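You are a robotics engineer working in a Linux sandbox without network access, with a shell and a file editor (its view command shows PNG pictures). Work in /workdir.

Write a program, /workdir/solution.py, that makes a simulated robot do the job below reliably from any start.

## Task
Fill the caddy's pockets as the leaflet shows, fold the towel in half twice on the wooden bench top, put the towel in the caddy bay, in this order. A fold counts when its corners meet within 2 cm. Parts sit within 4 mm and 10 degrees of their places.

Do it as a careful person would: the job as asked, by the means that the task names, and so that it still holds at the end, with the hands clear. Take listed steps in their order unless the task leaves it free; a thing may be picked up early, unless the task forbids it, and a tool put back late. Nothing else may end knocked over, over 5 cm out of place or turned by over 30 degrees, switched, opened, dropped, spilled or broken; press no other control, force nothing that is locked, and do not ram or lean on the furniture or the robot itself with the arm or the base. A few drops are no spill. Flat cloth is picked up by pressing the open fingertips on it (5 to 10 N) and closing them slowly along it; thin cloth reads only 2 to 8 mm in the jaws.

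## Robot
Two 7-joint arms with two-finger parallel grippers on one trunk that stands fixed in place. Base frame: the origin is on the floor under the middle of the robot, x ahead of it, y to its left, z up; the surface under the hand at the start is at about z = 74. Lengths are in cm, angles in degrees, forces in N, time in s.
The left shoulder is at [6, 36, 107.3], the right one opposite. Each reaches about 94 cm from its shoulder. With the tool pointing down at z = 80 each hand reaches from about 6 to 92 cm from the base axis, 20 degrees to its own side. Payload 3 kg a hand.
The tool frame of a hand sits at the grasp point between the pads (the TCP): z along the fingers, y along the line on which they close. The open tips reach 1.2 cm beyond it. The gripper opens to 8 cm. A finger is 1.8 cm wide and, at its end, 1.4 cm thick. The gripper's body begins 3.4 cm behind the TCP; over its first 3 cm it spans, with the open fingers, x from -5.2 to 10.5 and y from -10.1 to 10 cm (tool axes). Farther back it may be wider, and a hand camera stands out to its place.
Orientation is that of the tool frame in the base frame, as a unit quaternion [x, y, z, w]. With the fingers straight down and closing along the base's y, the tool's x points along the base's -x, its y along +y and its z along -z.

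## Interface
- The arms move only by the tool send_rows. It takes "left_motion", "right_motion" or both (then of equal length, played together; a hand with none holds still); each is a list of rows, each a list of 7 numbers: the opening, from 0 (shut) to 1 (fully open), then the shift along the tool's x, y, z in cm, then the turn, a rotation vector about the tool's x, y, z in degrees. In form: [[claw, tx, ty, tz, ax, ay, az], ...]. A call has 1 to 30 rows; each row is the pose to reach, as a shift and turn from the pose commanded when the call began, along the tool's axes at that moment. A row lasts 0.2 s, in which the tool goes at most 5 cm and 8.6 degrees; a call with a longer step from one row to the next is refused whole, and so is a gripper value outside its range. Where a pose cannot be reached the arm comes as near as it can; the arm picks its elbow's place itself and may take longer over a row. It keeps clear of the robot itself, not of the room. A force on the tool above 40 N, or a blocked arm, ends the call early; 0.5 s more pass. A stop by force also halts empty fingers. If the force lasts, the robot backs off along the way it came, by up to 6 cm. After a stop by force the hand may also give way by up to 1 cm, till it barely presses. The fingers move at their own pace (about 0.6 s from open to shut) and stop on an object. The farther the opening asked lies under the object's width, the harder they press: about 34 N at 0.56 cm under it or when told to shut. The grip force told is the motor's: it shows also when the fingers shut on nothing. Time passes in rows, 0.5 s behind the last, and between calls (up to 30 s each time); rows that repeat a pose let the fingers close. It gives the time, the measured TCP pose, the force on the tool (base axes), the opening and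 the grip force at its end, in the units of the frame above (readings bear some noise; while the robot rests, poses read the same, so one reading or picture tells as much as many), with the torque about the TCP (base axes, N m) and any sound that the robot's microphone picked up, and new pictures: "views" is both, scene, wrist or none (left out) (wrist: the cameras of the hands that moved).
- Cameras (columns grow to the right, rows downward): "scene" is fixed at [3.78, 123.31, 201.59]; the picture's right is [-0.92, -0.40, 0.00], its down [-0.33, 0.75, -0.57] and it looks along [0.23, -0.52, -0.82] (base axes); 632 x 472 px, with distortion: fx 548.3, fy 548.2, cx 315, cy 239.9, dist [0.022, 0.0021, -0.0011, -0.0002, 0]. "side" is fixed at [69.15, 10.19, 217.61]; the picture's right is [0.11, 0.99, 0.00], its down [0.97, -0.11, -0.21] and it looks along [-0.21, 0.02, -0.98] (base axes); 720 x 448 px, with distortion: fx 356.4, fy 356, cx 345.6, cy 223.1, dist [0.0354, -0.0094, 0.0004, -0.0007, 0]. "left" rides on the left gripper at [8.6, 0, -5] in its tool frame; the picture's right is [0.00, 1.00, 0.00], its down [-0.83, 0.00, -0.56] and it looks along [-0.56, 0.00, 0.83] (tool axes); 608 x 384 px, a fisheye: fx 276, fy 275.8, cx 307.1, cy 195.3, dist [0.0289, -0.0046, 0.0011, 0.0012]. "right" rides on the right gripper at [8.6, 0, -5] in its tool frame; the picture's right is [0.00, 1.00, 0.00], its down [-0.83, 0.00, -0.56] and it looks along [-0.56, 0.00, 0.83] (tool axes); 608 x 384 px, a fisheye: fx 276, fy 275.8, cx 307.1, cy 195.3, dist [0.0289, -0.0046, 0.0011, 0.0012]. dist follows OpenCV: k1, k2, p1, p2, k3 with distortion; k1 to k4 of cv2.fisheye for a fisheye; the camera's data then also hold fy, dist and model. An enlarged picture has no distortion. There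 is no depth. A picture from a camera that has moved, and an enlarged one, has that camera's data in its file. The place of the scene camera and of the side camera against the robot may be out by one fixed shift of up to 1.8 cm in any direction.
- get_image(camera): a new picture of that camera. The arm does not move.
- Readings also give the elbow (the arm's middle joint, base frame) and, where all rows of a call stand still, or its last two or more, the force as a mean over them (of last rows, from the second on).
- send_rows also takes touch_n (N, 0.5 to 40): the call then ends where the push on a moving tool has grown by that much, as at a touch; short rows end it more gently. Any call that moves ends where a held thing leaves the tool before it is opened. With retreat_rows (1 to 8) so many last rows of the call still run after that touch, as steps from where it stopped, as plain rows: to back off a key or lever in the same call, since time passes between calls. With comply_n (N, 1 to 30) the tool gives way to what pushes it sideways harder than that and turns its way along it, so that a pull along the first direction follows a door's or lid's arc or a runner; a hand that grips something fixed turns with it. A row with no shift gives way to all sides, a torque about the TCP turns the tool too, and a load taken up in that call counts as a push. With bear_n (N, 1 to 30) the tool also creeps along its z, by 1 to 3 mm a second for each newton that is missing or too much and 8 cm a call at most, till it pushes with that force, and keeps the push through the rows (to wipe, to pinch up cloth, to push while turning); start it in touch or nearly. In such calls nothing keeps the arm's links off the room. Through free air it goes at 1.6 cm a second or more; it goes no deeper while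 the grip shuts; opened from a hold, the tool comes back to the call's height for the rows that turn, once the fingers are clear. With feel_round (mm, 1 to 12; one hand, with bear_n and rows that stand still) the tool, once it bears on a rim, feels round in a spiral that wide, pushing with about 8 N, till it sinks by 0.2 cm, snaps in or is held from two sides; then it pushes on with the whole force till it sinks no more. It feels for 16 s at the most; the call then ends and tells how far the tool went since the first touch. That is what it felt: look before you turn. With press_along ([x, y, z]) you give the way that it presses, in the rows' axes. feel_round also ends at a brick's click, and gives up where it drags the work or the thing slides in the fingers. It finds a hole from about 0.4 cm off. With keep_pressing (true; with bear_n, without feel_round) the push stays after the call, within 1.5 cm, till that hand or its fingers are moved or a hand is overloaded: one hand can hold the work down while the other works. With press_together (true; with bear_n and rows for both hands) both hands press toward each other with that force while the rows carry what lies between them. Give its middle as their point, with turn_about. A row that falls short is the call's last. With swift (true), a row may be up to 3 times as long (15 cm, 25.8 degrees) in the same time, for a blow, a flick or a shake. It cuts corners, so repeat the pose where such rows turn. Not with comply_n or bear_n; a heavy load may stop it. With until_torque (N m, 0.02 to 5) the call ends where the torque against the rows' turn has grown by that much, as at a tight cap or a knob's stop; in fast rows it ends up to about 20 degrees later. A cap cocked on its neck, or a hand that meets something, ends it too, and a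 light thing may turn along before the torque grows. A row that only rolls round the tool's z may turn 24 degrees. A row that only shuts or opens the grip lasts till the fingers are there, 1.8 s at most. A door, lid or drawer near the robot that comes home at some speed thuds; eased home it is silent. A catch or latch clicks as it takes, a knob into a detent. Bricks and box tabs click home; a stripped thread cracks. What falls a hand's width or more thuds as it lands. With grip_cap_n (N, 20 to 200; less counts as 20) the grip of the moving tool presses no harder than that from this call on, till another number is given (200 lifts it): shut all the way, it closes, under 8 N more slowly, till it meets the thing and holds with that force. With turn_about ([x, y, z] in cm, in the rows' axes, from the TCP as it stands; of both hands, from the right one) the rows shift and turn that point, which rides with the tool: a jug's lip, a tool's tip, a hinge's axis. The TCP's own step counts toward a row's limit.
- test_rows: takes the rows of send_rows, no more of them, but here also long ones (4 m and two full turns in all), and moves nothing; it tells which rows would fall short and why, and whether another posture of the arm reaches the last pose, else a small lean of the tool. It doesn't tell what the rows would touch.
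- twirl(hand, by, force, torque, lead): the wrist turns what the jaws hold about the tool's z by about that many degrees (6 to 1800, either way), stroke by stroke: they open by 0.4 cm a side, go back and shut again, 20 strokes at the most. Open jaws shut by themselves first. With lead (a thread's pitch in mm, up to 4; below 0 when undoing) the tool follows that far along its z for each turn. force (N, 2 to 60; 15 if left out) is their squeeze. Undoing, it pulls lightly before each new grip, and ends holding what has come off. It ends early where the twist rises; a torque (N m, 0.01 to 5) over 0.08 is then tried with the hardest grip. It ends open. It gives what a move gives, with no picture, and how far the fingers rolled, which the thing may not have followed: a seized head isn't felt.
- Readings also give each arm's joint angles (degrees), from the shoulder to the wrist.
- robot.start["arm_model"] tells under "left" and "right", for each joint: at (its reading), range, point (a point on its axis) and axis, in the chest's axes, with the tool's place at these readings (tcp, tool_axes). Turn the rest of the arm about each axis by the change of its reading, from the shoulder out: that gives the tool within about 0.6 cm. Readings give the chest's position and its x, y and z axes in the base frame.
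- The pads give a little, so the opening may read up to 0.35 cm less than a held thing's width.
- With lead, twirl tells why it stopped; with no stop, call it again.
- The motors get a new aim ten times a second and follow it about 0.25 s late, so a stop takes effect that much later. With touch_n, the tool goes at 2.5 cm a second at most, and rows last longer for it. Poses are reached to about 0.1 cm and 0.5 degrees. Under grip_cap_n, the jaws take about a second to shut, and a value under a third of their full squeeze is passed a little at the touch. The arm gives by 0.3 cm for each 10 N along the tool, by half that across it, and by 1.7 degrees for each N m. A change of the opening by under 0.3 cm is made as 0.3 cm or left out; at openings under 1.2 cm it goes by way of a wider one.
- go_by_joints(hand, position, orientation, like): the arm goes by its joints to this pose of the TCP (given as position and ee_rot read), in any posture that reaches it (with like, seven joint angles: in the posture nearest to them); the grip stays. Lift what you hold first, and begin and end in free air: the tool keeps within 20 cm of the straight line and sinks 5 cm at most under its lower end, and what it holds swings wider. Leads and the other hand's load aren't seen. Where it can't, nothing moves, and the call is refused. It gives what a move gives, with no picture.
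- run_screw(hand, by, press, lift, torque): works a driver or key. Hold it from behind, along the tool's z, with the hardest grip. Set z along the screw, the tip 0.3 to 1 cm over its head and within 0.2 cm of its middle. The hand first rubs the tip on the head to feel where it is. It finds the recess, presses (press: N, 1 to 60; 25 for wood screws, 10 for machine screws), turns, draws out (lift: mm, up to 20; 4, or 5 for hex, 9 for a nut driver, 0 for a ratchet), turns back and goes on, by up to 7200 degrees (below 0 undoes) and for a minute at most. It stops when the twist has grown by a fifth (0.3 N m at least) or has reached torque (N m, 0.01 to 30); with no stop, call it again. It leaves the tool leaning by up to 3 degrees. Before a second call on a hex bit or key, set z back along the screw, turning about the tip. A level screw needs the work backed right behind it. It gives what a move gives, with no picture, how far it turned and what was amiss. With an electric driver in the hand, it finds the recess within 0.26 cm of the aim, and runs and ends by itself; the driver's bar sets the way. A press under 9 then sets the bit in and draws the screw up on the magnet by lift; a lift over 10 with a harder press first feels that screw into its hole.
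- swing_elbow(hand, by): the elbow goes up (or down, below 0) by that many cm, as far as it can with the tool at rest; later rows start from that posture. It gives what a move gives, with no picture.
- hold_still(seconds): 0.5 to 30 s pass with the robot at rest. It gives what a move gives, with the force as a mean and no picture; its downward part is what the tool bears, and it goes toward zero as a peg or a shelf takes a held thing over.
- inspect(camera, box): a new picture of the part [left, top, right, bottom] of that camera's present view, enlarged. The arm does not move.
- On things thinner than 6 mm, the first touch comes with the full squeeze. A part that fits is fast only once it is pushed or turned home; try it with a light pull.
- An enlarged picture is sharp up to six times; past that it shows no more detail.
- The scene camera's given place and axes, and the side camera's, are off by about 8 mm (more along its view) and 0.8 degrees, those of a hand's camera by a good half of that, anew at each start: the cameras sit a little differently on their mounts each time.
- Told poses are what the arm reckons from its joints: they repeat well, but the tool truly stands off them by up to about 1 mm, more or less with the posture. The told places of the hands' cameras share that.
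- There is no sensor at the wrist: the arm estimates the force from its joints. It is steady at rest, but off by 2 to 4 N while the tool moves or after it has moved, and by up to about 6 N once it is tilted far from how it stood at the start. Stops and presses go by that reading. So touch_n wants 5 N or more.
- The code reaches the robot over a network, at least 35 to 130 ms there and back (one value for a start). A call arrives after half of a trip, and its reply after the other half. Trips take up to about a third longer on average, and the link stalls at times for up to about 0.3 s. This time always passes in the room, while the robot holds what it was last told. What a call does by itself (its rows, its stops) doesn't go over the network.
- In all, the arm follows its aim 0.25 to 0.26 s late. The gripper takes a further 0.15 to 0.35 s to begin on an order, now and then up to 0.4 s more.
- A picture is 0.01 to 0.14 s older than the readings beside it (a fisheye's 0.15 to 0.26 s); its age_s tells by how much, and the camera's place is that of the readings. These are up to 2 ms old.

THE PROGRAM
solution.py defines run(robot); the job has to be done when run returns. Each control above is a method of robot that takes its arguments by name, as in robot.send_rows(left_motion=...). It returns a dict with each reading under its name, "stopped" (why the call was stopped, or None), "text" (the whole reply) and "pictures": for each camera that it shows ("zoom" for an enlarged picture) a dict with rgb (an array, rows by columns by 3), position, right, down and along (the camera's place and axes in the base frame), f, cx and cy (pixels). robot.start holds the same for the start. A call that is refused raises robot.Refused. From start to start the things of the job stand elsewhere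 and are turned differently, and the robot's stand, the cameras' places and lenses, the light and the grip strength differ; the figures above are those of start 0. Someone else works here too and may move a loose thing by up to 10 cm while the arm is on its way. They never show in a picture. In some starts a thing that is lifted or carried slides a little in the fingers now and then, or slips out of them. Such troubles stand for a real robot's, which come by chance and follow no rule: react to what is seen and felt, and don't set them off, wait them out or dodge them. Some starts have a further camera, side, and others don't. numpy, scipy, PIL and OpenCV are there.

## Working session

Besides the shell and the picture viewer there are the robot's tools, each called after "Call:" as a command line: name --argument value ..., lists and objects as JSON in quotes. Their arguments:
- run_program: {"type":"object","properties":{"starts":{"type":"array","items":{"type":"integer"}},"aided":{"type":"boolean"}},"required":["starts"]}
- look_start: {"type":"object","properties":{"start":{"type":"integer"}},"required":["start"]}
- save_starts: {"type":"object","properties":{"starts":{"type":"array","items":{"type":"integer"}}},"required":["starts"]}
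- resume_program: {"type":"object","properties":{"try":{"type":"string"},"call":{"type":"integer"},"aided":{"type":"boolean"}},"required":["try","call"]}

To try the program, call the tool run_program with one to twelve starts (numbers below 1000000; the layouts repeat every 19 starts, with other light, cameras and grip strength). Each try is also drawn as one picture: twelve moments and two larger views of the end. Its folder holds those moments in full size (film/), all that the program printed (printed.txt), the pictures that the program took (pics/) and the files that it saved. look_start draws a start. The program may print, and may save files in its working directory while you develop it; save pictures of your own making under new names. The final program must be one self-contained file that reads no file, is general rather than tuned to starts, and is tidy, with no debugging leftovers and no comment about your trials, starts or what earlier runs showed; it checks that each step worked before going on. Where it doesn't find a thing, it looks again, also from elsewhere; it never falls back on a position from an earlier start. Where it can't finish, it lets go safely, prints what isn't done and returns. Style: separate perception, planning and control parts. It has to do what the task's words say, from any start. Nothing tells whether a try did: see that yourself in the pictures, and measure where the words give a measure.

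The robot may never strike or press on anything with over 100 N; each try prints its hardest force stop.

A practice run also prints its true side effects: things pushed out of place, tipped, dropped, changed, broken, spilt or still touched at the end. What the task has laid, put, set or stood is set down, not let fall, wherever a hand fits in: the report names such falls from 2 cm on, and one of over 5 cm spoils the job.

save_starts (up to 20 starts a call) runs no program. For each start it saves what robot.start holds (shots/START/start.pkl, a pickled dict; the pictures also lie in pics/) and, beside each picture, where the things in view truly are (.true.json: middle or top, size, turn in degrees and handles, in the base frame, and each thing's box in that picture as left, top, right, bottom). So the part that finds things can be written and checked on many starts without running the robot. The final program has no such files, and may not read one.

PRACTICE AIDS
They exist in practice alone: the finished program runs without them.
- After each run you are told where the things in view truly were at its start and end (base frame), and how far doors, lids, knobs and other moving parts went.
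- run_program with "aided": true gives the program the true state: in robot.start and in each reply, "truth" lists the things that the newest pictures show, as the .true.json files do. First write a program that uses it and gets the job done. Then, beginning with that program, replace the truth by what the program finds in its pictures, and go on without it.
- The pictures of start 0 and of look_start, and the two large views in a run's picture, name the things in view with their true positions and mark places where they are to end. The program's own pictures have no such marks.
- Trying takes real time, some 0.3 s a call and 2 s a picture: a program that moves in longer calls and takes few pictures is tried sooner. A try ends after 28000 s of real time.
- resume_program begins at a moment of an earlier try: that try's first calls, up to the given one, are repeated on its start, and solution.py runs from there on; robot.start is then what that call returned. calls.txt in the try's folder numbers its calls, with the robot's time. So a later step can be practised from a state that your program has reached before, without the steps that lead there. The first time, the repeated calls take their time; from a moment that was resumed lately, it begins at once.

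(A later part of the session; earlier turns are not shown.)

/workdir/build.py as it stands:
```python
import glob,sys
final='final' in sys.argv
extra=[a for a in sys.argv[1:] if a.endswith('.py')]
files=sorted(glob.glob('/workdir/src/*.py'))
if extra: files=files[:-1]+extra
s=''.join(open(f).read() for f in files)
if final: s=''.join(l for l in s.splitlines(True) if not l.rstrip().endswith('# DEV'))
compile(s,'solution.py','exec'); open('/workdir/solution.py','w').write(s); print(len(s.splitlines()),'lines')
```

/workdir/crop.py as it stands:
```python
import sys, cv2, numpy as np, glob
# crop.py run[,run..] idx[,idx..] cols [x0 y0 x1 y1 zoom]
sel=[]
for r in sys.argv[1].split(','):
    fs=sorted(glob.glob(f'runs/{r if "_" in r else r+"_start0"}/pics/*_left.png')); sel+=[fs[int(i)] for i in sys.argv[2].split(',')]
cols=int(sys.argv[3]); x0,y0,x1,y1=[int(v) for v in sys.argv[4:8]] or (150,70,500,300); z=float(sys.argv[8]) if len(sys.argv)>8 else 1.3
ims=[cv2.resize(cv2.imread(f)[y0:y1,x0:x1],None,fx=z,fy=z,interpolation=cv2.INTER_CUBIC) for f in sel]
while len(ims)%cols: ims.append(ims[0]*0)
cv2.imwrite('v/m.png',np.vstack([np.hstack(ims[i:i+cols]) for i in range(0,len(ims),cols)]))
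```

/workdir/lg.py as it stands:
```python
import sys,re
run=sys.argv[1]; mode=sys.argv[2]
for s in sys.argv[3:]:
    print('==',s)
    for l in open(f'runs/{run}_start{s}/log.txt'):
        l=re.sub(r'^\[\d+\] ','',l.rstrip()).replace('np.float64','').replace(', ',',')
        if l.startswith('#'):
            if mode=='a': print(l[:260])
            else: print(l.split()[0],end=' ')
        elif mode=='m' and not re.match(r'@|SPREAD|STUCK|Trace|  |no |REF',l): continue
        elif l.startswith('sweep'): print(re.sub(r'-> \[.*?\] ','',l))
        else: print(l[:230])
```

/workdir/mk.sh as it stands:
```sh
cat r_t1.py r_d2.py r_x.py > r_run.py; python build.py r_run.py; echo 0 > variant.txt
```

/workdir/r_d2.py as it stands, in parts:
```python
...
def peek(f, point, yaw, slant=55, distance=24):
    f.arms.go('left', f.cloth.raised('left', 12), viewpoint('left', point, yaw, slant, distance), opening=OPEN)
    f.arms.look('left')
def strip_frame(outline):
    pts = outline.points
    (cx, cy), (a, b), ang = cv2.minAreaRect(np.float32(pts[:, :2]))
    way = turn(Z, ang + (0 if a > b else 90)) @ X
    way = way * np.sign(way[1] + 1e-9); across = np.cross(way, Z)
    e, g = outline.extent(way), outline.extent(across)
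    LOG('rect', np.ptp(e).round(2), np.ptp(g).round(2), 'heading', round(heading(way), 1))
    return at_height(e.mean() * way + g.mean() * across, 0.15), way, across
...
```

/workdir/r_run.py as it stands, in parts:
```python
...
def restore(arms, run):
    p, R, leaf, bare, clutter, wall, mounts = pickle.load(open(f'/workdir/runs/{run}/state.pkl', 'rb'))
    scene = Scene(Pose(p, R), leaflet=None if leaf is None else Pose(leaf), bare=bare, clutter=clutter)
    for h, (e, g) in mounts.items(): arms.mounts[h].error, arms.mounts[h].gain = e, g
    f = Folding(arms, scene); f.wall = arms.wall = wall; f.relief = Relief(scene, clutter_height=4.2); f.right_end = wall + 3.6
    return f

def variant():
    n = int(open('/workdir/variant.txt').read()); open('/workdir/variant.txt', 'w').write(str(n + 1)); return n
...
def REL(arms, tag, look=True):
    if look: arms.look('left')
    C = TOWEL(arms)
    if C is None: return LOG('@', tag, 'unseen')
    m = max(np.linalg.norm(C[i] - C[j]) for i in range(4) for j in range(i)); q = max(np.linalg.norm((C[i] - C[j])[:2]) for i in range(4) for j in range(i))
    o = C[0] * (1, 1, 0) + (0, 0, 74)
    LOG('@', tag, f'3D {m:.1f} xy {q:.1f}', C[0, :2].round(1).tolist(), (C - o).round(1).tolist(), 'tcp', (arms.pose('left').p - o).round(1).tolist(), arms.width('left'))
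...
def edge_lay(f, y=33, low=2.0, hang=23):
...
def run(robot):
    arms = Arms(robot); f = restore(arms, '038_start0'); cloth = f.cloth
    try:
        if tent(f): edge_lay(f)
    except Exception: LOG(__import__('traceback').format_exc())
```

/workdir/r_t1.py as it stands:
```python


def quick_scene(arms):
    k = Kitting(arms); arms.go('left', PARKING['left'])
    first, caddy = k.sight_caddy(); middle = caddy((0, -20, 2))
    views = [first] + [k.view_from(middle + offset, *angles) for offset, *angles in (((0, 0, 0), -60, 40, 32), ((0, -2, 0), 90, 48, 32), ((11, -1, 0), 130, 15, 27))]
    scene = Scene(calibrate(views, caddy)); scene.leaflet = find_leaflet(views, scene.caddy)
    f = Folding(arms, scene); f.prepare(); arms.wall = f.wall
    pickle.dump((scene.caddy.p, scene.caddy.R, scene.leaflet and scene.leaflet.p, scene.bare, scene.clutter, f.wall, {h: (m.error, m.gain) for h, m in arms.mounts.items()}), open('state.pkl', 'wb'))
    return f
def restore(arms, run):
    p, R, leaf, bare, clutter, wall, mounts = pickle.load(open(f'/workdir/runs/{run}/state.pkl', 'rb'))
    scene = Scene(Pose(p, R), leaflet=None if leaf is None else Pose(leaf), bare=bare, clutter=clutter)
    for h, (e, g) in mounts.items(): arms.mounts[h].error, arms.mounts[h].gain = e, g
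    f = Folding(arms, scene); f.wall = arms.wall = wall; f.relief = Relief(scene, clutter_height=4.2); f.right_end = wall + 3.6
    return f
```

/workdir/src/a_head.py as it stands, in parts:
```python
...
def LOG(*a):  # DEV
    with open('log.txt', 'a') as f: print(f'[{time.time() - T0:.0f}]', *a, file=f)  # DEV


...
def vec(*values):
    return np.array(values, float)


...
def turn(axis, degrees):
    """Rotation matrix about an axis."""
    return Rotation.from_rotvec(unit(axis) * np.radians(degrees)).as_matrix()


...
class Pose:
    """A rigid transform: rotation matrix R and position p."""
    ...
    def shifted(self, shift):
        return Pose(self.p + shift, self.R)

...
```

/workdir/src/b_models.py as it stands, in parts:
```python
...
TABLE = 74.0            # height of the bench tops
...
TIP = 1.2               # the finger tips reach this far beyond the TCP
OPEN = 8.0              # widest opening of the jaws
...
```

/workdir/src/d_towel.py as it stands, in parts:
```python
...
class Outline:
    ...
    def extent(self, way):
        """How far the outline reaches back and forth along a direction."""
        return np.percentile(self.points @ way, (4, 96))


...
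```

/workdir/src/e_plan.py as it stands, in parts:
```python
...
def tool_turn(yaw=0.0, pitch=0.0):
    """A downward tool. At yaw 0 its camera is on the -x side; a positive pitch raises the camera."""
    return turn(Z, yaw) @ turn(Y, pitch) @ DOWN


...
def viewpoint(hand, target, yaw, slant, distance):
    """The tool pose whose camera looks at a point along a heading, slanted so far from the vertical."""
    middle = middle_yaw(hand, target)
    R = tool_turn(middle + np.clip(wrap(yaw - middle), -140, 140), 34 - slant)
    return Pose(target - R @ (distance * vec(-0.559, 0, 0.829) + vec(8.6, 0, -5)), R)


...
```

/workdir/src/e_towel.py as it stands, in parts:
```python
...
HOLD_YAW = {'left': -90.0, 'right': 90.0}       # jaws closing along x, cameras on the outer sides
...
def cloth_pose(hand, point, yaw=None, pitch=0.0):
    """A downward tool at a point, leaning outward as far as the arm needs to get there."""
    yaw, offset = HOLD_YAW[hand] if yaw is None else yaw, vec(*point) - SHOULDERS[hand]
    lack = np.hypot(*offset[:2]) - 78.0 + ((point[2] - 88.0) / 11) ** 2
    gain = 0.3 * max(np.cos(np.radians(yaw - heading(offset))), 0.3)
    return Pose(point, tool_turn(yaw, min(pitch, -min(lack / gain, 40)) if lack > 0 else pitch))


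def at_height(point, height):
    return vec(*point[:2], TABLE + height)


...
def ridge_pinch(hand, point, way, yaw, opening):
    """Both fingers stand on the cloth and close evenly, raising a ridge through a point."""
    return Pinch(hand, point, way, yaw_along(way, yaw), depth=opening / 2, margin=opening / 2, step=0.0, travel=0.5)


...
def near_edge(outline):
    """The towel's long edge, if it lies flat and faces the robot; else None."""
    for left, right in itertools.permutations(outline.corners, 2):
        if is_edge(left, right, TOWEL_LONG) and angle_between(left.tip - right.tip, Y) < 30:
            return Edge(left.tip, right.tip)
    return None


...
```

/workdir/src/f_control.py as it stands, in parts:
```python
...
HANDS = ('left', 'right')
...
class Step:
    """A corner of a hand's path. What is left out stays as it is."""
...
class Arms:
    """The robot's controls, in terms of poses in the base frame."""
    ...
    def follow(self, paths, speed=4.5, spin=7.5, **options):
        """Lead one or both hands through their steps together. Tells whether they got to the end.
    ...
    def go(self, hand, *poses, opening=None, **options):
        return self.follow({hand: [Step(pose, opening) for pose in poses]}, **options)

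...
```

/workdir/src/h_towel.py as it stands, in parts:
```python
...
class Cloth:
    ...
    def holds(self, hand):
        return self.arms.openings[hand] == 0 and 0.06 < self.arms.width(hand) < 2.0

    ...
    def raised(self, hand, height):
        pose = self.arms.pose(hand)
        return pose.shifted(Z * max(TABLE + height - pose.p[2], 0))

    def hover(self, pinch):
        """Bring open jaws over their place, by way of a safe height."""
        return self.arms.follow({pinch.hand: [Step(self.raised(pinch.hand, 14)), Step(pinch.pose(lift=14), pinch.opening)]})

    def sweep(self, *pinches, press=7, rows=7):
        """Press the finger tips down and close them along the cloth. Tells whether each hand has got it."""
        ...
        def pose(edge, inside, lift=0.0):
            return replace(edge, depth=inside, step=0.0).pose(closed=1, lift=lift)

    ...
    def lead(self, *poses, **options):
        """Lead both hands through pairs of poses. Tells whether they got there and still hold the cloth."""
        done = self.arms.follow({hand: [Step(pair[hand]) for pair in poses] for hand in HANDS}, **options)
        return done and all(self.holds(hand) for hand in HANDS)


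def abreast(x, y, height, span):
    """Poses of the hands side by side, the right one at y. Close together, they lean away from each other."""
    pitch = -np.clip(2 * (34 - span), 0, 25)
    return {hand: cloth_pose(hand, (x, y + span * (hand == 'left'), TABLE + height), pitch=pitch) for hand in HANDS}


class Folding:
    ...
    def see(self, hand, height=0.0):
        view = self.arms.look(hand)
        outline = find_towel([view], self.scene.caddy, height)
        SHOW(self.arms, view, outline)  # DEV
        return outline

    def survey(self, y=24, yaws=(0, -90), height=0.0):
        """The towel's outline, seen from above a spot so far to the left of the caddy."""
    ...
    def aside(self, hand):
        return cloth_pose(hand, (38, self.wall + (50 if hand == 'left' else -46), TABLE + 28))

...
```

Call:
resume_program --try "062_start0" --call 77 --aided true

```text
start 0: the program ran to its end; ended at 210 s after 24 calls; force stops 0; side effects: none; picture: runs/079_start0/film.png
truly, at the start (base frame, cm): spare servo middle [42.7, -13.2, 77.2], turned -90.0 degrees; grease pot middle [53.1, -10.1, 77.6], turned -118.0 degrees; fuse case middle [38.1, -13.2, 77.3], turned -90.0 degrees; spare motor middle [47.7, -13.2, 78.5], turned -90.0 degrees; purple cell middle [62.9, -11.0, 78.6], turned -90.0 degrees; purple cell middle [62.9, -15.4, 78.6], turned -90.0 degrees; battery pack middle [54.4, -23.1, 75.0], turned -175.0 degrees; towel middle [50.5, 39.5, 76.1], its own corners [[55.9, 37.6, 74.1], [53.2, 50.4, 75.6], [51.2, 48.2, 74.1], [39.9, 30.4, 74.1]], 25% lying open; wooden bench top top [67.5, 37.0, 74.0], turned 90.0 degrees; caddy bay top [50.5, 13.0, 74.6], turned -90.0 degrees; processor module middle [57.1, -52.8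, 76.4], turned -90.0 degrees; cube relay middle [62.7, -57.3, 76.9], turned -90.0 degrees; cube relay middle [62.7, -51.1, 76.9], turned -90.0 degrees; module board middle [65.5, -57.3, 75.0], turned -90.0 degrees; driver module middle [68.3, -57.3, 76.6], turned -90.0 degrees; driver module middle [68.3, -51.3, 76.6], turned -90.0 degrees
truly, at the end (base frame, cm): spare servo middle [42.7, -13.2, 77.2], turned -90.0 degrees; grease pot middle [53.1, -10.1, 77.6], turned -118.0 degrees; fuse case middle [38.1, -13.2, 77.3], turned -90.0 degrees; spare motor middle [47.7, -13.2, 78.5], turned -90.0 degrees; purple cell middle [62.9, -11.0, 78.6], turned -90.0 degrees; purple cell middle [62.9, -15.4, 78.6], turned -90.0 degrees; battery pack middle [54.4, -23.1, 75.0], turned -175.0 degrees; towel middle [44.3, 55.5, 74.5], its own corners [[33.9, 60.3, 74.2], [35.2, 61.4, 74.9], [35.3, 61.8, 74.1], [33.7, 60.1, 74.1]], 26% lying open; wooden bench top top [67.5, 37.0, 74.0], turned 90.0 degrees; caddy bay top [50.5, 13.0, 74.6], turned -90.0 degrees; folded team t-shirt middle [48.9, 77.7, 77.1], turned -89.0 degrees; folded team t-shirt middle [49.8, 78.2, 75.0], turned -91.0 degrees; spares board middle [50.5, -13.2, 75.2], turned -90.0 degrees; team t-shirt middle [78.5, 60.8, 76.6], its own corners (two of the hem, then the upper outer ends) [[84.0, 63.1, 74.6], [81.4, 58.5, 74.2], [77.6, 64.2, 74.1], [78.6, 46.2, 74.7]], the middle of its top edge [74.5, 57.0, 74.2], 20% lying open; pit caddy middle [50.5, 9.0, 75.5], turned -90.0 degrees; processor module middle [57.1, -52.8, 76.4], turned -90.0 degrees
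```

```bash
cd /workdir && python lg.py 079 m 0; python crop.py 079 -8,-7,-6,-5,-4,-3,-2,-1 4 100 30 520 360 0.95
```

```text
== 0
#0 @ FOLD1 3D 39.8 xy 39.8 [37.2,24.8] [[0.0,0.0,0.1],[-1.0,0.2,0.6],[-0.9,39.8,0.5],[-0.5,39.3,0.1]] tcp [3.7,22.4,32.8] 7.99
@ shut 3D 38.1 xy 38.1 [38.6,25.5] [[0.0,0.0,0.1],[-1.0,0.2,0.6],[-1.0,38.1,0.4],[-0.8,37.6,0.1]] tcp [9.8,19.1,1.5] 0.27
@ lift 3D 36.7 xy 36.7 [38.8,26.0] [[0.0,0.0,0.1],[-1.0,0.2,0.6],[-1.1,36.7,0.4],[-0.8,36.3,0.1]] tcp [9.6,18.6,5.3] 0.22
@ over 3D 36.8 xy 36.8 [38.8,26.0] [[0.0,0.0,0.1],[-1.0,0.2,0.6],[-1.1,36.8,0.4],[-0.8,36.3,0.1]] tcp [3.8,18.6,9.0] 7.99
@ astride 3D 36.8 xy 36.8 [38.8,26.0] [[0.0,0.0,0.1],[-1.0,0.2,0.6],[-1.1,36.8,0.4],[-0.8,36.3,0.1]] tcp [3.9,18.7,2.4] 7.99
@ clamped 3D 35.3 xy 35.3 [38.9,26.7] [[0.0,0.0,0.1],[-1.2,1.0,0.5],[-1.3,34.9,0.6],[-0.9,35.3,0.1]] tcp [3.8,18.0,2.4] 0.34
@ up 3D 3.2 xy 3.2 [41.4,46.5] [[0.0,0.0,2.6],[-1.1,-1.3,4.0],[-1.8,1.8,4.0],[-0.1,0.1,2.5]] tcp [2.6,0.8,23.1] 0.34
@ hang 3D 3.3 xy 3.3 [27.5,58.6] [[0.0,0.0,2.5],[-1.3,1.6,3.9],[2.0,1.9,4.0],[0.1,0.2,2.3]] tcp [0.5,-2.3,23.0] 0.34
@ held 3D 2.3 xy 2.3 [33.9,60.3] [[0.0,0.0,0.2],[1.3,1.1,0.9],[1.4,1.5,0.1],[-0.2,-0.2,0.1]] tcp [18.2,-4.2,2.1] 0.34
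@ END 3D 2.3 xy 2.3 [33.9,60.3] [[0.0,0.0,0.2],[1.3,1.1,0.9],[1.4,1.5,0.1],[-0.2,-0.2,0.1]] tcp [10.1,-3.3,20.5] 7.99
```

View /workdir/v/m.png

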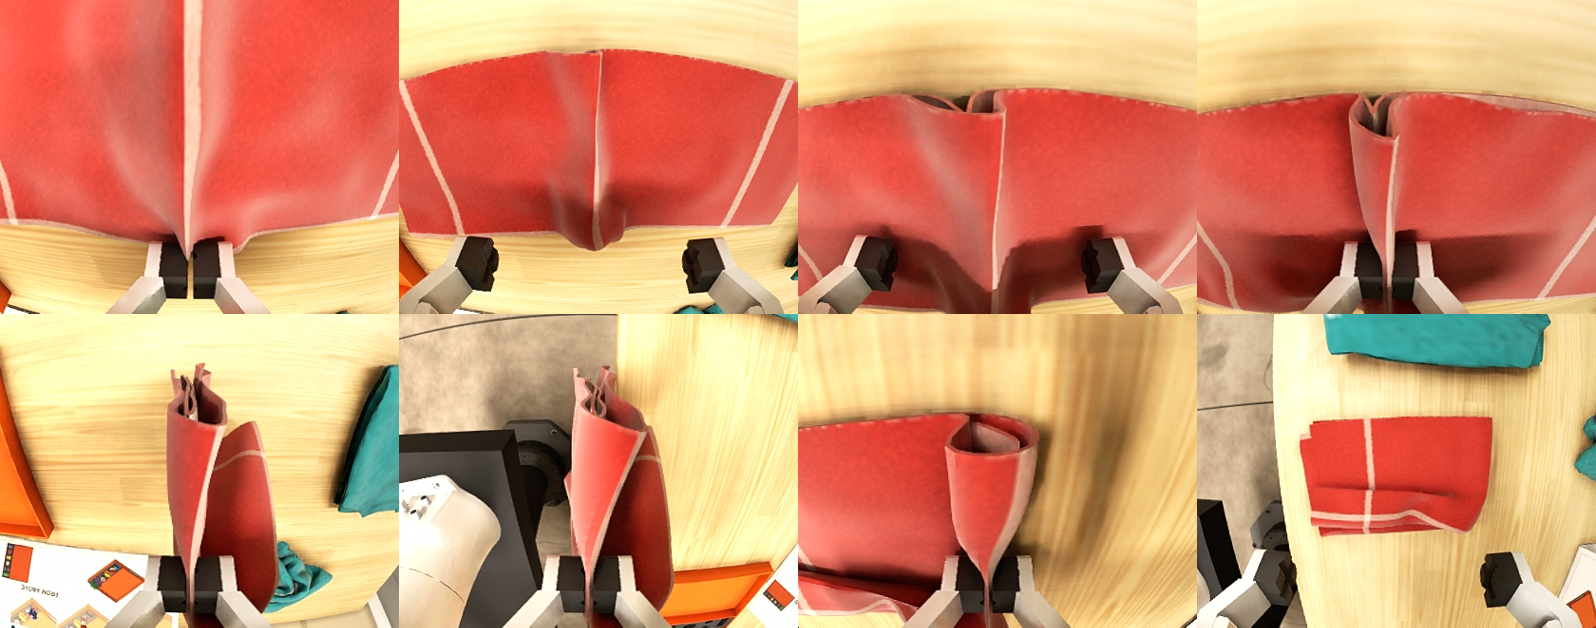

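```bash
cd /workdir && sed -n 78,92p runs/079_start0/calls.txt | tr '\n' ';'; cat > r_x.py <<'E'
def run(robot):
    arms = Arms(robot); f = restore(arms, '038_start0'); cloth = f.cloth
    try:
        side, tip = [(2.3, 1.2), (4.5, 1.2), (2.3, 0.4)][variant()]
        s = arms.pose('left').shifted(side * X)
        arms.go('left', s, Pose(at_height(s.p, TIP + tip), s.R), speed=1.2)
        arms.follow({'left': [Step(opening=0.0, rows=8), Step()]}); REL(arms, 'clamped')
        edge_lay(f)
    except Exception: LOG(__import__('traceback').format_exc())
E
sh mk.sh
```

```text
78 161.6 s get_image;79 163.7 s send_rows;80 165.3 s send_rows;81 166.6 s send_rows;82 175.1 s send_rows;83 175.2 s get_image;84 176.9 s send_rows;85 177.1 s get_image;86 180.1 s send_rows;87 181.9 s send_rows;88 182.1 s get_image;89 183.9 s send_rows;90 184.1 s get_image;91 192.0 s send_rows;92 192.1 s get_image;2314 lines
```

Call:
resume_program --try "079_start0" --call 88 --aided true

```text
start 0: the program ran to its end; ended at 212 s after 12 calls; force stops 0; side effects: none; picture: runs/080_start0/film.png
truly, at the start (base frame, cm): spare servo middle [42.7, -13.2, 77.2], turned -90.0 degrees; grease pot middle [53.1, -10.1, 77.6], turned -118.0 degrees; fuse case middle [38.1, -13.2, 77.3], turned -90.0 degrees; spare motor middle [47.7, -13.2, 78.5], turned -90.0 degrees; purple cell middle [62.9, -11.0, 78.6], turned -90.0 degrees; purple cell middle [62.9, -15.4, 78.6], turned -90.0 degrees; battery pack middle [54.4, -23.1, 75.0], turned -175.0 degrees; towel middle [50.5, 39.5, 76.1], its own corners [[55.9, 37.6, 74.1], [53.2, 50.4, 75.6], [51.2, 48.2, 74.1], [39.9, 30.4, 74.1]], 25% lying open; wooden bench top top [67.5, 37.0, 74.0], turned 90.0 degrees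; caddy bay top [50.5, 13.0, 74.6], turned -90.0 degrees; processor module middle [57.1, -52.8, 76.4], turned -90.0 degrees; cube relay middle [62.7, -57.3, 76.9], turned -90.0 degrees; cube relay middle [62.7, -51.1, 76.9], turned -90.0 degrees; module board middle [65.5, -57.3, 75.0], turned -90.0 degrees; driver module middle [68.3, -57.3, 76.6], turned -90.0 degrees; driver module middle [68.3, -51.3, 76.6], turned -90.0 degrees
truly, at the end (base frame, cm): spare servo middle [42.7, -13.2, 77.2], turned -90.0 degrees; grease pot middle [53.1, -10.1, 77.6], turned -118.0 degrees; fuse case middle [38.1, -13.2, 77.3], turned -90.0 degrees; spare motor middle [47.7, -13.2, 78.5], turned -90.0 degrees; purple cell middle [62.9, -11.0, 78.6], turned -90.0 degrees; purple cell middle [62.9, -15.4, 78.6], turned -90.0 degrees; battery pack middle [54.4, -23.1, 75.0], turned -175.0 degrees; towel middle [45.2, 56.9, 74.4], its own corners [[34.2, 61.2, 74.1], [35.4, 62.9, 74.8], [36.4, 62.2, 74.1], [34.1, 60.3, 74.3]], 27% lying open; wooden bench top top [67.5, 37.0, 74.0], turned 90.0 degrees; caddy bay top [50.5, 13.0, 74.6], turned -90.0 degrees; folded team t-shirt middle [48.9, 77.7, 77.1], turned -89.0 degrees; folded team t-shirt middle [49.8, 78.2, 75.0], turned -91.0 degrees; spares board middle [50.5, -13.2, 75.2], turned -90.0 degrees; team t-shirt middle [78.5, 60.8, 76.6], its own corners (two of the hem, then the upper outer ends) [[84.0, 63.1, 74.6], [81.4, 58.5, 74.2], [77.6, 64.2, 74.1], [78.6, 46.2, 74.7]], the middle of its top edge [74.5, 57.0, 74.2], 20% lying open; pit caddy middle [50.5, 9.0, 75.5], turned -90.0 degrees; processor module middle [57.1, -52.8, 76.4], turned -90.0 degrees
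```

Call:
resume_program --try "079_start0" --call 88 --aided true

```text
start 0: the program ran to its end; ended at 209 s after 8 calls; force stops 0; side effects: shop towel is still touched; picture: runs/081_start0/film.png
truly, at the start (base frame, cm): spare servo middle [42.7, -13.2, 77.2], turned -90.0 degrees; grease pot middle [53.1, -10.1, 77.6], turned -118.0 degrees; fuse case middle [38.1, -13.2, 77.3], turned -90.0 degrees; spare motor middle [47.7, -13.2, 78.5], turned -90.0 degrees; purple cell middle [62.9, -11.0, 78.6], turned -90.0 degrees; purple cell middle [62.9, -15.4, 78.6], turned -90.0 degrees; battery pack middle [54.4, -23.1, 75.0], turned -175.0 degrees; towel middle [50.5, 39.5, 76.1], its own corners [[55.9, 37.6, 74.1], [53.2, 50.4, 75.6], [51.2, 48.2, 74.1], [39.9, 30.4, 74.1]], 25% lying open; wooden bench top top [67.5, 37.0, 74.0], turned 90.0 degrees; caddy bay top [50.5, 13.0, 74.6], turned -90.0 degrees; processor module middle [57.1, -52.8, 76.4], turned -90.0 degrees; cube relay middle [62.7, -57.3, 76.9], turned -90.0 degrees; cube relay middle [62.7, -51.1, 76.9], turned -90.0 degrees; module board middle [65.5, -57.3, 75.0], turned -90.0 degrees; driver module middle [68.3, -57.3, 76.6], turned -90.0 degrees; driver module middle [68.3, -51.3, 76.6], turned -90.0 degrees
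truly, at the end (base frame, cm): spare servo middle [42.7, -13.2, 77.2], turned -90.0 degrees; grease pot middle [53.1, -10.1, 77.6], turned -118.0 degrees; fuse case middle [38.1, -13.2, 77.3], turned -90.0 degrees; spare motor middle [47.7, -13.2, 78.5], turned -90.0 degrees; purple cell middle [62.9, -11.0, 78.6], turned -90.0 degrees; purple cell middle [62.9, -15.4, 78.6], turned -90.0 degrees; battery pack middle [54.4, -23.1, 75.0], turned -175.0 degrees; towel middle [27.7, 58.1, 72.1], its own corners [[27.8, 58.8, 60.8], [26.6, 61.5, 61.4], [32.4, 57.8, 64.8], [27.9, 58.4, 60.6]], 8% lying open; wooden bench top top [67.5, 37.0, 74.0], turned 90.0 degrees; caddy bay top [50.5, 13.0, 74.6], turned -90.0 degrees; folded team t-shirt middle [48.9, 77.7, 77.1], turned -89.0 degrees; folded team t-shirt middle [49.8, 78.2, 75.0], turned -91.0 degrees; spares board middle [50.5, -13.2, 75.2], turned -90.0 degrees; pit caddy middle [50.5, 9.0, 75.5], turned -90.0 degrees; processor module middle [57.1, -52.8, 76.4], turned -90.0 degrees
```

Call:
resume_program --try "079_start0" --call 88 --aided true

```text
start 0: the program ran to its end; ended at 223 s after 12 calls; force stops 0; side effects: none; picture: runs/082_start0/film.png
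truly, at the start (base frame, cm): spare servo middle [42.7, -13.2, 77.2], turned -90.0 degrees; grease pot middle [53.1, -10.1, 77.6], turned -118.0 degrees; fuse case middle [38.1, -13.2, 77.3], turned -90.0 degrees; spare motor middle [47.7, -13.2, 78.5], turned -90.0 degrees; purple cell middle [62.9, -11.0, 78.6], turned -90.0 degrees; purple cell middle [62.9, -15.4, 78.6], turned -90.0 degrees; battery pack middle [54.4, -23.1, 75.0], turned -175.0 degrees; towel middle [50.5, 39.5, 76.1], its own corners [[55.9, 37.6, 74.1], [53.2, 50.4, 75.6], [51.2, 48.2, 74.1], [39.9, 30.4, 74.1]], 25% lying open; wooden bench top top [67.5, 37.0, 74.0], turned 90.0 degrees; caddy bay top [50.5, 13.0, 74.6], turned -90.0 degrees; processor module middle [57.1, -52.8, 76.4], turned -90.0 degrees; cube relay middle [62.7, -57.3, 76.9], turned -90.0 degrees; cube relay middle [62.7, -51.1, 76.9], turned -90.0 degrees; module board middle [65.5, -57.3, 75.0], turned -90.0 degrees; driver module middle [68.3, -57.3, 76.6], turned -90.0 degrees; driver module middle [68.3, -51.3, 76.6], turned -90.0 degrees
truly, at the end (base frame, cm): spare servo middle [42.7, -13.2, 77.2], turned -90.0 degrees; grease pot middle [53.1, -10.1, 77.6], turned -118.0 degrees; fuse case middle [38.1, -13.2, 77.3], turned -90.0 degrees; spare motor middle [47.7, -13.2, 78.5], turned -90.0 degrees; purple cell middle [62.9, -11.0, 78.6], turned -90.0 degrees; purple cell middle [62.9, -15.4, 78.6], turned -90.0 degrees; battery pack middle [54.4, -23.1, 75.0], turned -175.0 degrees; towel middle [46.5, 57.9, 74.5], its own corners [[36.0, 62.8, 74.1], [37.2, 64.2, 74.8], [37.7, 64.0, 74.1], [35.9, 62.5, 74.1]], 27% lying open; wooden bench top top [67.5, 37.0, 74.0], turned 90.0 degrees; caddy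 bay top [50.5, 13.0, 74.6], turned -90.0 degrees; folded team t-shirt middle [48.9, 77.7, 77.1], turned -89.0 degrees; folded team t-shirt middle [49.8, 78.2, 75.0], turned -91.0 degrees; spares board middle [50.5, -13.2, 75.2], turned -90.0 degrees; team t-shirt middle [78.5, 60.8, 76.6], its own corners (two of the hem, then the upper outer ends) [[84.0, 63.1, 74.6], [81.4, 58.5, 74.2], [77.6, 64.2, 74.1], [78.6, 46.2, 74.7]], the middle of its top edge [74.5, 57.0, 74.2], 20% lying open; pit caddy middle [50.5, 9.0, 75.5], turned -90.0 degrees; processor module middle [57.1, -52.8, 76.4], turned -90.0 degrees
```

```bash
cd /workdir && for r in 080 081 082; do python lg.py $r m 0; done; python crop.py 080,081,082 -5,-3,-2,-1 4 100 30 520 330 0.9
```

```text
== 0
@ clamped 3D 35.4 xy 35.4 [39.2,26.6] [[0.0,0.0,0.1],[-1.1,0.9,0.5],[-1.1,35.4,0.5],[-0.9,35.3,0.1]] tcp [5.7,18.1,2.4] 0.34
@ up 3D 3.1 xy 3.1 [40.7,48.0] [[0.0,0.0,2.6],[-1.3,-1.7,3.6],[-0.3,1.2,3.5],[1.0,-1.2,2.6]] tcp [3.3,-0.7,23.0] 0.34
@ hang 3D 3.4 xy 3.2 [27.9,59.2] [[0.0,0.0,2.6],[-1.3,1.3,3.7],[1.6,1.0,3.6],[-1.0,-0.9,2.6]] tcp [0.1,-2.9,23.1] 0.34
@ held 3D 2.9 xy 2.9 [33.8,61.5] [[0.0,0.0,0.1],[1.1,1.6,0.8],[2.2,0.9,0.1],[-0.1,-0.9,0.3]] tcp [18.1,-5.2,2.1] 0.29
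@ END 3D 3.0 xy 3.0 [34.2,61.2] [[0.0,0.0,0.1],[1.2,1.7,0.8],[2.2,1.0,0.1],[-0.1,-0.9,0.3]] tcp [9.8,-4.2,20.5] 7.98
== 0
@ clamped 3D 35.7 xy 35.7 [39.3,26.7] [[0.0,0.0,0.1],[-0.9,0.4,0.5],[-1.0,35.7,0.5],[-0.9,35.4,0.1]] tcp [7.8,18.0,2.4] 0.39
@ up 3D 2.6 xy 2.5 [39.7,46.4] [[0.0,0.0,2.2],[-1.7,-1.1,3.2],[-0.9,1.3,2.8],[-0.2,0.1,2.1]] tcp [4.3,0.8,23.0] 0.36
@ hang 3D 2.6 xy 2.6 [27.5,59.9] [[0.0,0.0,2.2],[-1.5,1.6,3.1],[1.1,1.4,2.9],[0.1,0.3,2.0]] tcp [0.4,-3.6,23.2] 0.36
   208.5 stopped in row 10 (left hand): the arm was blocked (arm near l [28.54 56.33 81.4 ] F[0.8 0.  1. ] w0.36 [[24.07,0.58]]
== 0
@ clamped 3D 32.7 xy 32.7 [39.3,28.1] [[0.0,0.0,0.1],[-1.1,0.9,0.5],[-1.1,32.3,0.6],[-0.8,32.7,0.1]] tcp [5.5,16.6,1.5] 0.36
@ up 3D 2.3 xy 1.9 [39.1,47.1] [[0.0,0.0,4.7],[-1.5,-0.8,6.0],[-1.3,1.1,5.9],[0.2,0.0,4.6]] tcp [5.0,0.2,23.0] 0.36
@ hang 3D 2.5 xy 2.1 [27.6,60.6] [[0.0,0.0,4.6],[-0.3,1.8,6.0],[1.5,1.2,5.8],[0.0,-0.2,4.5]] tcp [0.3,-4.4,23.0] 0.36
@ held 3D 2.3 xy 2.3 [35.4,62.9] [[0.0,0.0,0.1],[1.2,1.4,0.8],[1.6,1.2,0.1],[-0.1,-0.3,0.1]] tcp [16.5,-6.5,2.0] 0.36
@ END 3D 2.3 xy 2.3 [36.0,62.8] [[0.0,0.0,0.1],[1.2,1.4,0.8],[1.7,1.2,0.1],[-0.1,-0.3,0.1]] tcp [8.0,-5.7,20.5] 7.95Traceback (most recent call last):
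  File "/workdir/crop.py", line 5, in <module>
    fs=sorted(glob.glob(f'runs/{r if "_" in r else r+"_start0"}/pics/*_left.png')); sel+=[fs[int(i)] for i in sys.argv[2].split(',')]
                                                                                          ~~^^^^^^^^
IndexError: list index out of range
```

View /workdir/v/m.png

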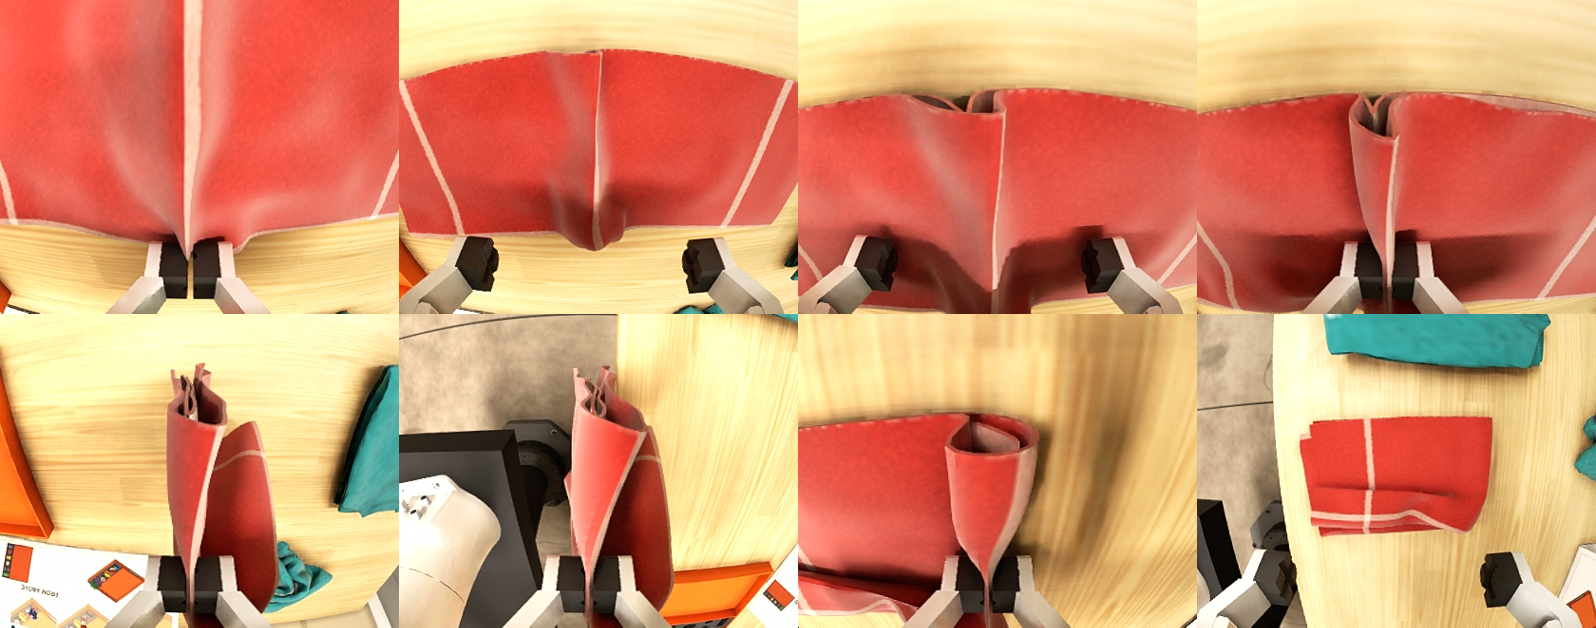

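```bash
cd /workdir && grep -H -E "@ (FOLD1|held 1|hang 1)" runs/0{39,40,41,42,60,61,62}_start*/log.txt | sed 's/runs.//; s/.log.txt.\[[0-9]*\] @//; s/, /,/g' | cut -c1-170; python crop.py 080,082 -5,-3,-2,-1 4 100 30 520 330 0.9
```

```text
039_start0 hang 1 pairs 5.5 4.9 max 39.8 [[53.5,25.6,78.3],[49.8,25.9,74.2],[50.7,65.2,76.0],[54.9,63.0,77.4]]
039_start0 held 1 pairs 1.9 4.1 max 40.0 [[45.6,25.3,75.9],[46.1,25.6,74.1],[44.7,65.2,74.1],[47.5,63.3,76.5]] [36.49 62.89 76.11] [36.58 27.58 76.29]
039_start0 FOLD1 pairs 1.8 4.3 max 40.0 [[45.2,25.2,75.8],[45.8,25.6,74.1],[44.5,65.2,74.1],[47.6,63.3,76.4]]
040_start0 hang 1 pairs 5.4 4.8 max 40.0 [[30.9,25.3,83.6],[28.6,25.9,78.7],[27.2,65.0,80.6],[31.4,63.3,82.2]] [27.96 62.72 93.7 ] [28.07 27.5  93.69]
040_start0 held 1 pairs 4.4 1.4 max 40.7 [[40.4,24.9,74.1],[36.1,25.9,74.1],[38.2,65.5,74.3],[38.5,64.1,74.1]] [49.97 62.76 76.19] [49.84 27.62 76.19]
040_start0 FOLD1 pairs 4.4 1.5 max 40.7 [[40.7,24.9,74.1],[36.4,25.9,74.1],[38.4,65.5,74.3],[38.8,64.1,74.1]]
041_start0 hang 1 pairs 9.2 4.2 max 39.0 [[34.1,26.6,85.1],[26.1,25.6,80.6],[27.2,64.6,80.6],[31.1,63.9,82.1]] [28.09 62.97 93.85] [27.95 27.61 93.67]
041_start0 held 1 pairs 2.3 0.9 max 40.3 [[40.3,24.7,74.1],[38.1,25.2,74.2],[38.0,64.9,74.6],[38.0,64.1,74.1]] [49.92 63.08 76.16] [49.93 27.58 76.23]
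041_start0 FOLD1 pairs 2.3 0.9 max 40.2 [[40.4,24.8,74.1],[38.2,25.3,74.2],[38.1,64.9,74.6],[38.1,64.2,74.1]]
060_start0 hang 1 pairs 3.5 5.0 max 40.1 [[28.9,24.4,83.7],[27.4,25.0,80.6],[27.7,64.4,80.7],[31.9,62.6,82.7]] [27.97 62.58 94.02] [27.96 27.16 94.  ]
060_start0 held 1 pairs 2.1 1.1 max 40.4 [[40.2,24.3,74.1],[38.2,24.9,74.3],[38.0,64.6,74.3],[38.6,63.7,74.1]] [50.03 62.45 76.16] [50.05 27.15 76.25]
060_start0 FOLD1 pairs 2.1 1.0 max 40.3 [[41.1,24.2,74.1],[39.1,24.7,74.4],[38.2,64.4,74.3],[38.8,63.6,74.1]]
061_start0 hang 1 pairs 9.6 6.9 max 39.2 [[33.5,26.3,85.0],[26.4,24.7,78.7],[27.0,63.8,76.7],[31.2,62.6,82.1]] [27.95 62.3  91.75] [28.   27.14 91.59]
061_start0 held 1 pairs 3.2 3.7 max 40.1 [[39.2,24.3,74.1],[36.0,24.5,74.1],[33.7,64.0,74.2],[37.4,63.7,74.1]] [47.93 62.53 76.57] [47.86 27.09 76.58]
061_start0 FOLD1 pairs 3.2 3.7 max 40.0 [[39.2,24.3,74.1],[36.0,24.5,74.1],[34.2,64.0,74.2],[37.9,63.6,74.1]]
062_start0 hang 1 pairs 3.1 4.3 max 39.2 [[30.9,25.5,79.8],[28.2,25.0,78.4],[27.3,64.2,78.5],[31.3,63.8,80.0]] [27.98 62.45 91.8 ] [27.92 27.13 91.76]
062_start0 held 1 pairs 1.1 0.7 max 39.8 [[37.1,24.8,74.1],[36.1,25.0,74.6],[36.1,64.6,74.5],[36.4,64.1,74.1]] [48.05 62.38 76.05] [48.04 27.07 75.98]
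062_start0 FOLD1 pairs 1.1 0.8 max 39.8 [[37.2,24.8,74.1],[36.2,25.0,74.6],[36.3,64.6,74.5],[36.7,64.1,74.1]]
```

View /workdir/v/m.png

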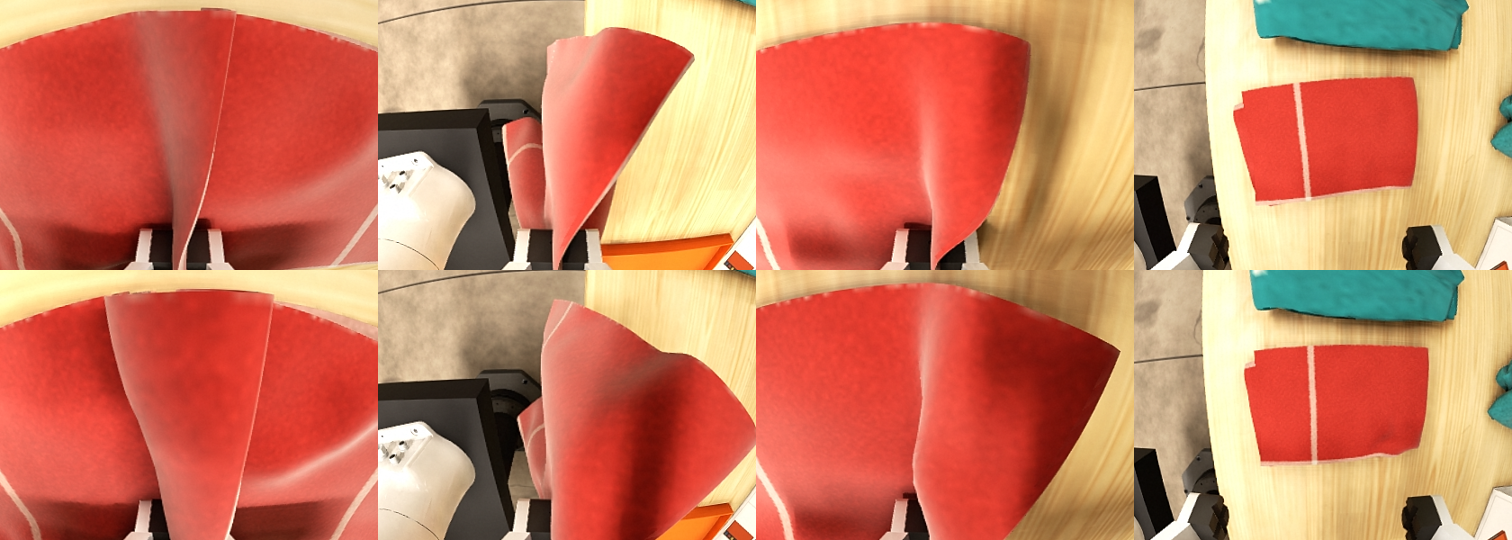

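```bash
cd /workdir
cat >> r_d2.py <<'E'
def drape1(f, opening=4.8, mid=13.45, low=2.2, inset=1.6, roll=0, rows=10):
    arms, cloth = f.arms, f.cloth
    edge = near_edge(f.survey()); LOG(edge); REL(arms, 'FLAT', False)
    P = [ridge_pinch(h, (edge.left - inset * edge.along if h == 'left' else edge.right + inset * edge.along) + mid * edge.inward, -edge.inward, HOLD_YAW[h], opening) for h in HANDS]
    for p in P: cloth.hover(p)
    if not cloth.sweep(*P, rows=rows): return False
    REL(arms, 'shut')
    span = np.linalg.norm(arms.pose('left').p - arms.pose('right').p); y = f.wall + 2.2 + inset
    cloth.lead({h: cloth.raised(h, 8) for h in HANDS}, abreast(44, y, 18, span), abreast(28, y, 18, span), speed=3)
    lean = lambda pair, a: {h: Pose(p.p, turn(Y, a) @ p.R) for h, p in pair.items()}
    if not cloth.lead(abreast(27.5, y, 7, span), abreast(32, y, 3.5, span), lean(abreast(44, y, 3.2, span), roll), lean(abreast(48, y, low, span), roll), speed=2): return False
    ends = {h: arms.pose(h).shifted(2.5 * X) for h in HANDS}
    arms.follow({h: [Step(e, 5.0, rows=4), Step(rows=2), Step(cloth_pose(h, e.p + 1 * X + 9 * Z))] for h, e in ends.items()}, speed=2)
    arms.go('right', cloth.raised('right', 16), f.aside('right'))
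    arms.go('left', cloth.raised('left', 18), viewpoint('left', vec(47, f.wall + 24, TABLE), 0, 18, 42), opening=OPEN)
    return True
def tent2(f, lift=5.5, inset=1.2, side=2.3, tip=0.4, first=4.8):
    arms, cloth = f.arms, f.cloth
    o = f.see('left', 0.15); REL(arms, 'FOLD1', False)
    c, way, across = strip_frame(o); wide = np.ptp(o.extent(across))
    p = ridge_pinch('left', c + (wide / 2 + 0.1 - inset) * across, -way, 0, first)
    cloth.hover(p); cloth.sweep(p, rows=10, press=7)
    arms.go('left', cloth.raised('left', lift), speed=1.0); REL(arms, 'lift')
    arms.follow({'left': [Step(opening=OPEN, rows=5), Step()]})
    q = lambda h: cloth_pose('left', at_height(c + side * across, h), p.yaw)
    arms.go('left', cloth.raised('left', 7), q(7), q(TIP + tip), speed=1.2)
    arms.follow({'left': [Step(opening=0.0, rows=8), Step()]}); REL(arms, 'clamped')
    return cloth.holds('left')
def lay2(f, y=30, low=2.0, hang=21, roll=0):
    arms, cloth = f.arms, f.cloth
    at = lambda x, y, h, yaw=0, roll=0: Pose((x, f.wall + y, TABLE + h), turn(Y, roll) @ tool_turn(yaw, 0))
    arms.go('left', cloth.raised('left', hang), at(37, y, hang, -45), at(28, y, hang, -90), speed=2, spin=5); REL(arms, 'hang')
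    if not arms.go('left', at(28, y, 13, -90), at(38, y, 5, -90), at(47, y, 3.3, -90, roll), at(52, y, low, -90, roll), speed=2): return
    REL(arms, 'held')
    e = arms.pose('left').shifted(2.5 * X)
    arms.follow({'left': [Step(e, 5.0, rows=4), Step(rows=2), Step(cloth_pose('left', e.p + 2 * X + 9 * Z))]}, speed=2)
    peek(f, vec(44, f.wall + y, 75), -90, 15, 28); REL(arms, 'END', False)
E
cat > r_x.py <<'E'
def run(robot):
    arms = Arms(robot); f = restore(arms, '038_start0'); cloth = f.cloth
    try:
        mid, roll = [(12.9, 0), (13.3, 22)][variant()]
        drape1(f, mid=mid, roll=roll, low=2.2 + roll / 50) and tent2(f) and lay2(f, roll=roll, low=2 + roll / 50)
    except Exception: LOG(__import__('traceback').format_exc())
E
sh mk.sh
```

```text
2348 lines
```

Call:
resume_program --try "038_start0" --call 60 --aided true

```text
start 0: the program ran to its end; ended at 210 s after 33 calls; force stops 0; side effects: none; picture: runs/083_start0/film.png
truly, at the start (base frame, cm): spare servo middle [42.7, -13.2, 77.2], turned -90.0 degrees; grease pot middle [53.1, -10.1, 77.6], turned -118.0 degrees; fuse case middle [38.1, -13.2, 77.3], turned -90.0 degrees; spare motor middle [47.7, -13.2, 78.5], turned -90.0 degrees; purple cell middle [62.9, -11.0, 78.6], turned -90.0 degrees; purple cell middle [62.9, -15.4, 78.6], turned -90.0 degrees; battery pack middle [54.4, -23.1, 75.0], turned -175.0 degrees; towel middle [50.5, 39.5, 76.1], its own corners [[55.9, 37.6, 74.1], [53.2, 50.4, 75.6], [51.2, 48.2, 74.1], [39.9, 30.4, 74.1]], 25% lying open; wooden bench top top [67.5, 37.0, 74.0], turned 90.0 degrees; caddy bay top [50.5, 13.0, 74.6], turned -90.0 degrees; processor module middle [57.1, -52.8, 76.4], turned -90.0 degrees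; cube relay middle [62.7, -57.3, 76.9], turned -90.0 degrees; cube relay middle [62.7, -51.1, 76.9], turned -90.0 degrees; module board middle [65.5, -57.3, 75.0], turned -90.0 degrees; driver module middle [68.3, -57.3, 76.6], turned -90.0 degrees; driver module middle [68.3, -51.3, 76.6], turned -90.0 degrees
truly, at the end (base frame, cm): spare servo middle [42.7, -13.2, 77.2], turned -90.0 degrees; grease pot middle [53.1, -10.1, 77.6], turned -118.0 degrees; fuse case middle [38.1, -13.2, 77.3], turned -90.0 degrees; spare motor middle [47.7, -13.2, 78.5], turned -90.0 degrees; purple cell middle [62.9, -11.0, 78.6], turned -90.0 degrees; purple cell middle [62.9, -15.4, 78.6], turned -90.0 degrees; battery pack middle [54.4, -23.1, 75.0], turned -175.0 degrees; towel middle [46.3, 54.4, 74.5], its own corners [[35.6, 59.3, 74.1], [37.1, 60.5, 74.8], [37.4, 60.3, 74.1], [35.6, 58.9, 74.1]], 27% lying open; wooden bench top top [67.5, 37.0, 74.0], turned 90.0 degrees; caddy bay top [50.5, 13.0, 74.6], turned -90.0 degrees; folded team t-shirt middle [48.9, 77.7, 77.1], turned -89.0 degrees; folded team t-shirt middle [49.8, 78.2, 75.0], turned -91.0 degrees; spares board middle [50.5, -13.2, 75.2], turned -90.0 degrees; team t-shirt middle [78.5, 60.8, 76.6], its own corners (two of the hem, then the upper outer ends) [[84.0, 63.1, 74.6], [81.4, 58.5, 74.2], [77.6, 64.2, 74.1], [78.6, 46.2, 74.7]], the middle of its top edge [74.5, 57.0, 74.2], 20% lying open; pit caddy middle [50.5, 9.0, 75.5], turned -90.0 degrees; processor module middle [57.1, -52.8, 76.4], turned -90.0 degrees
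```

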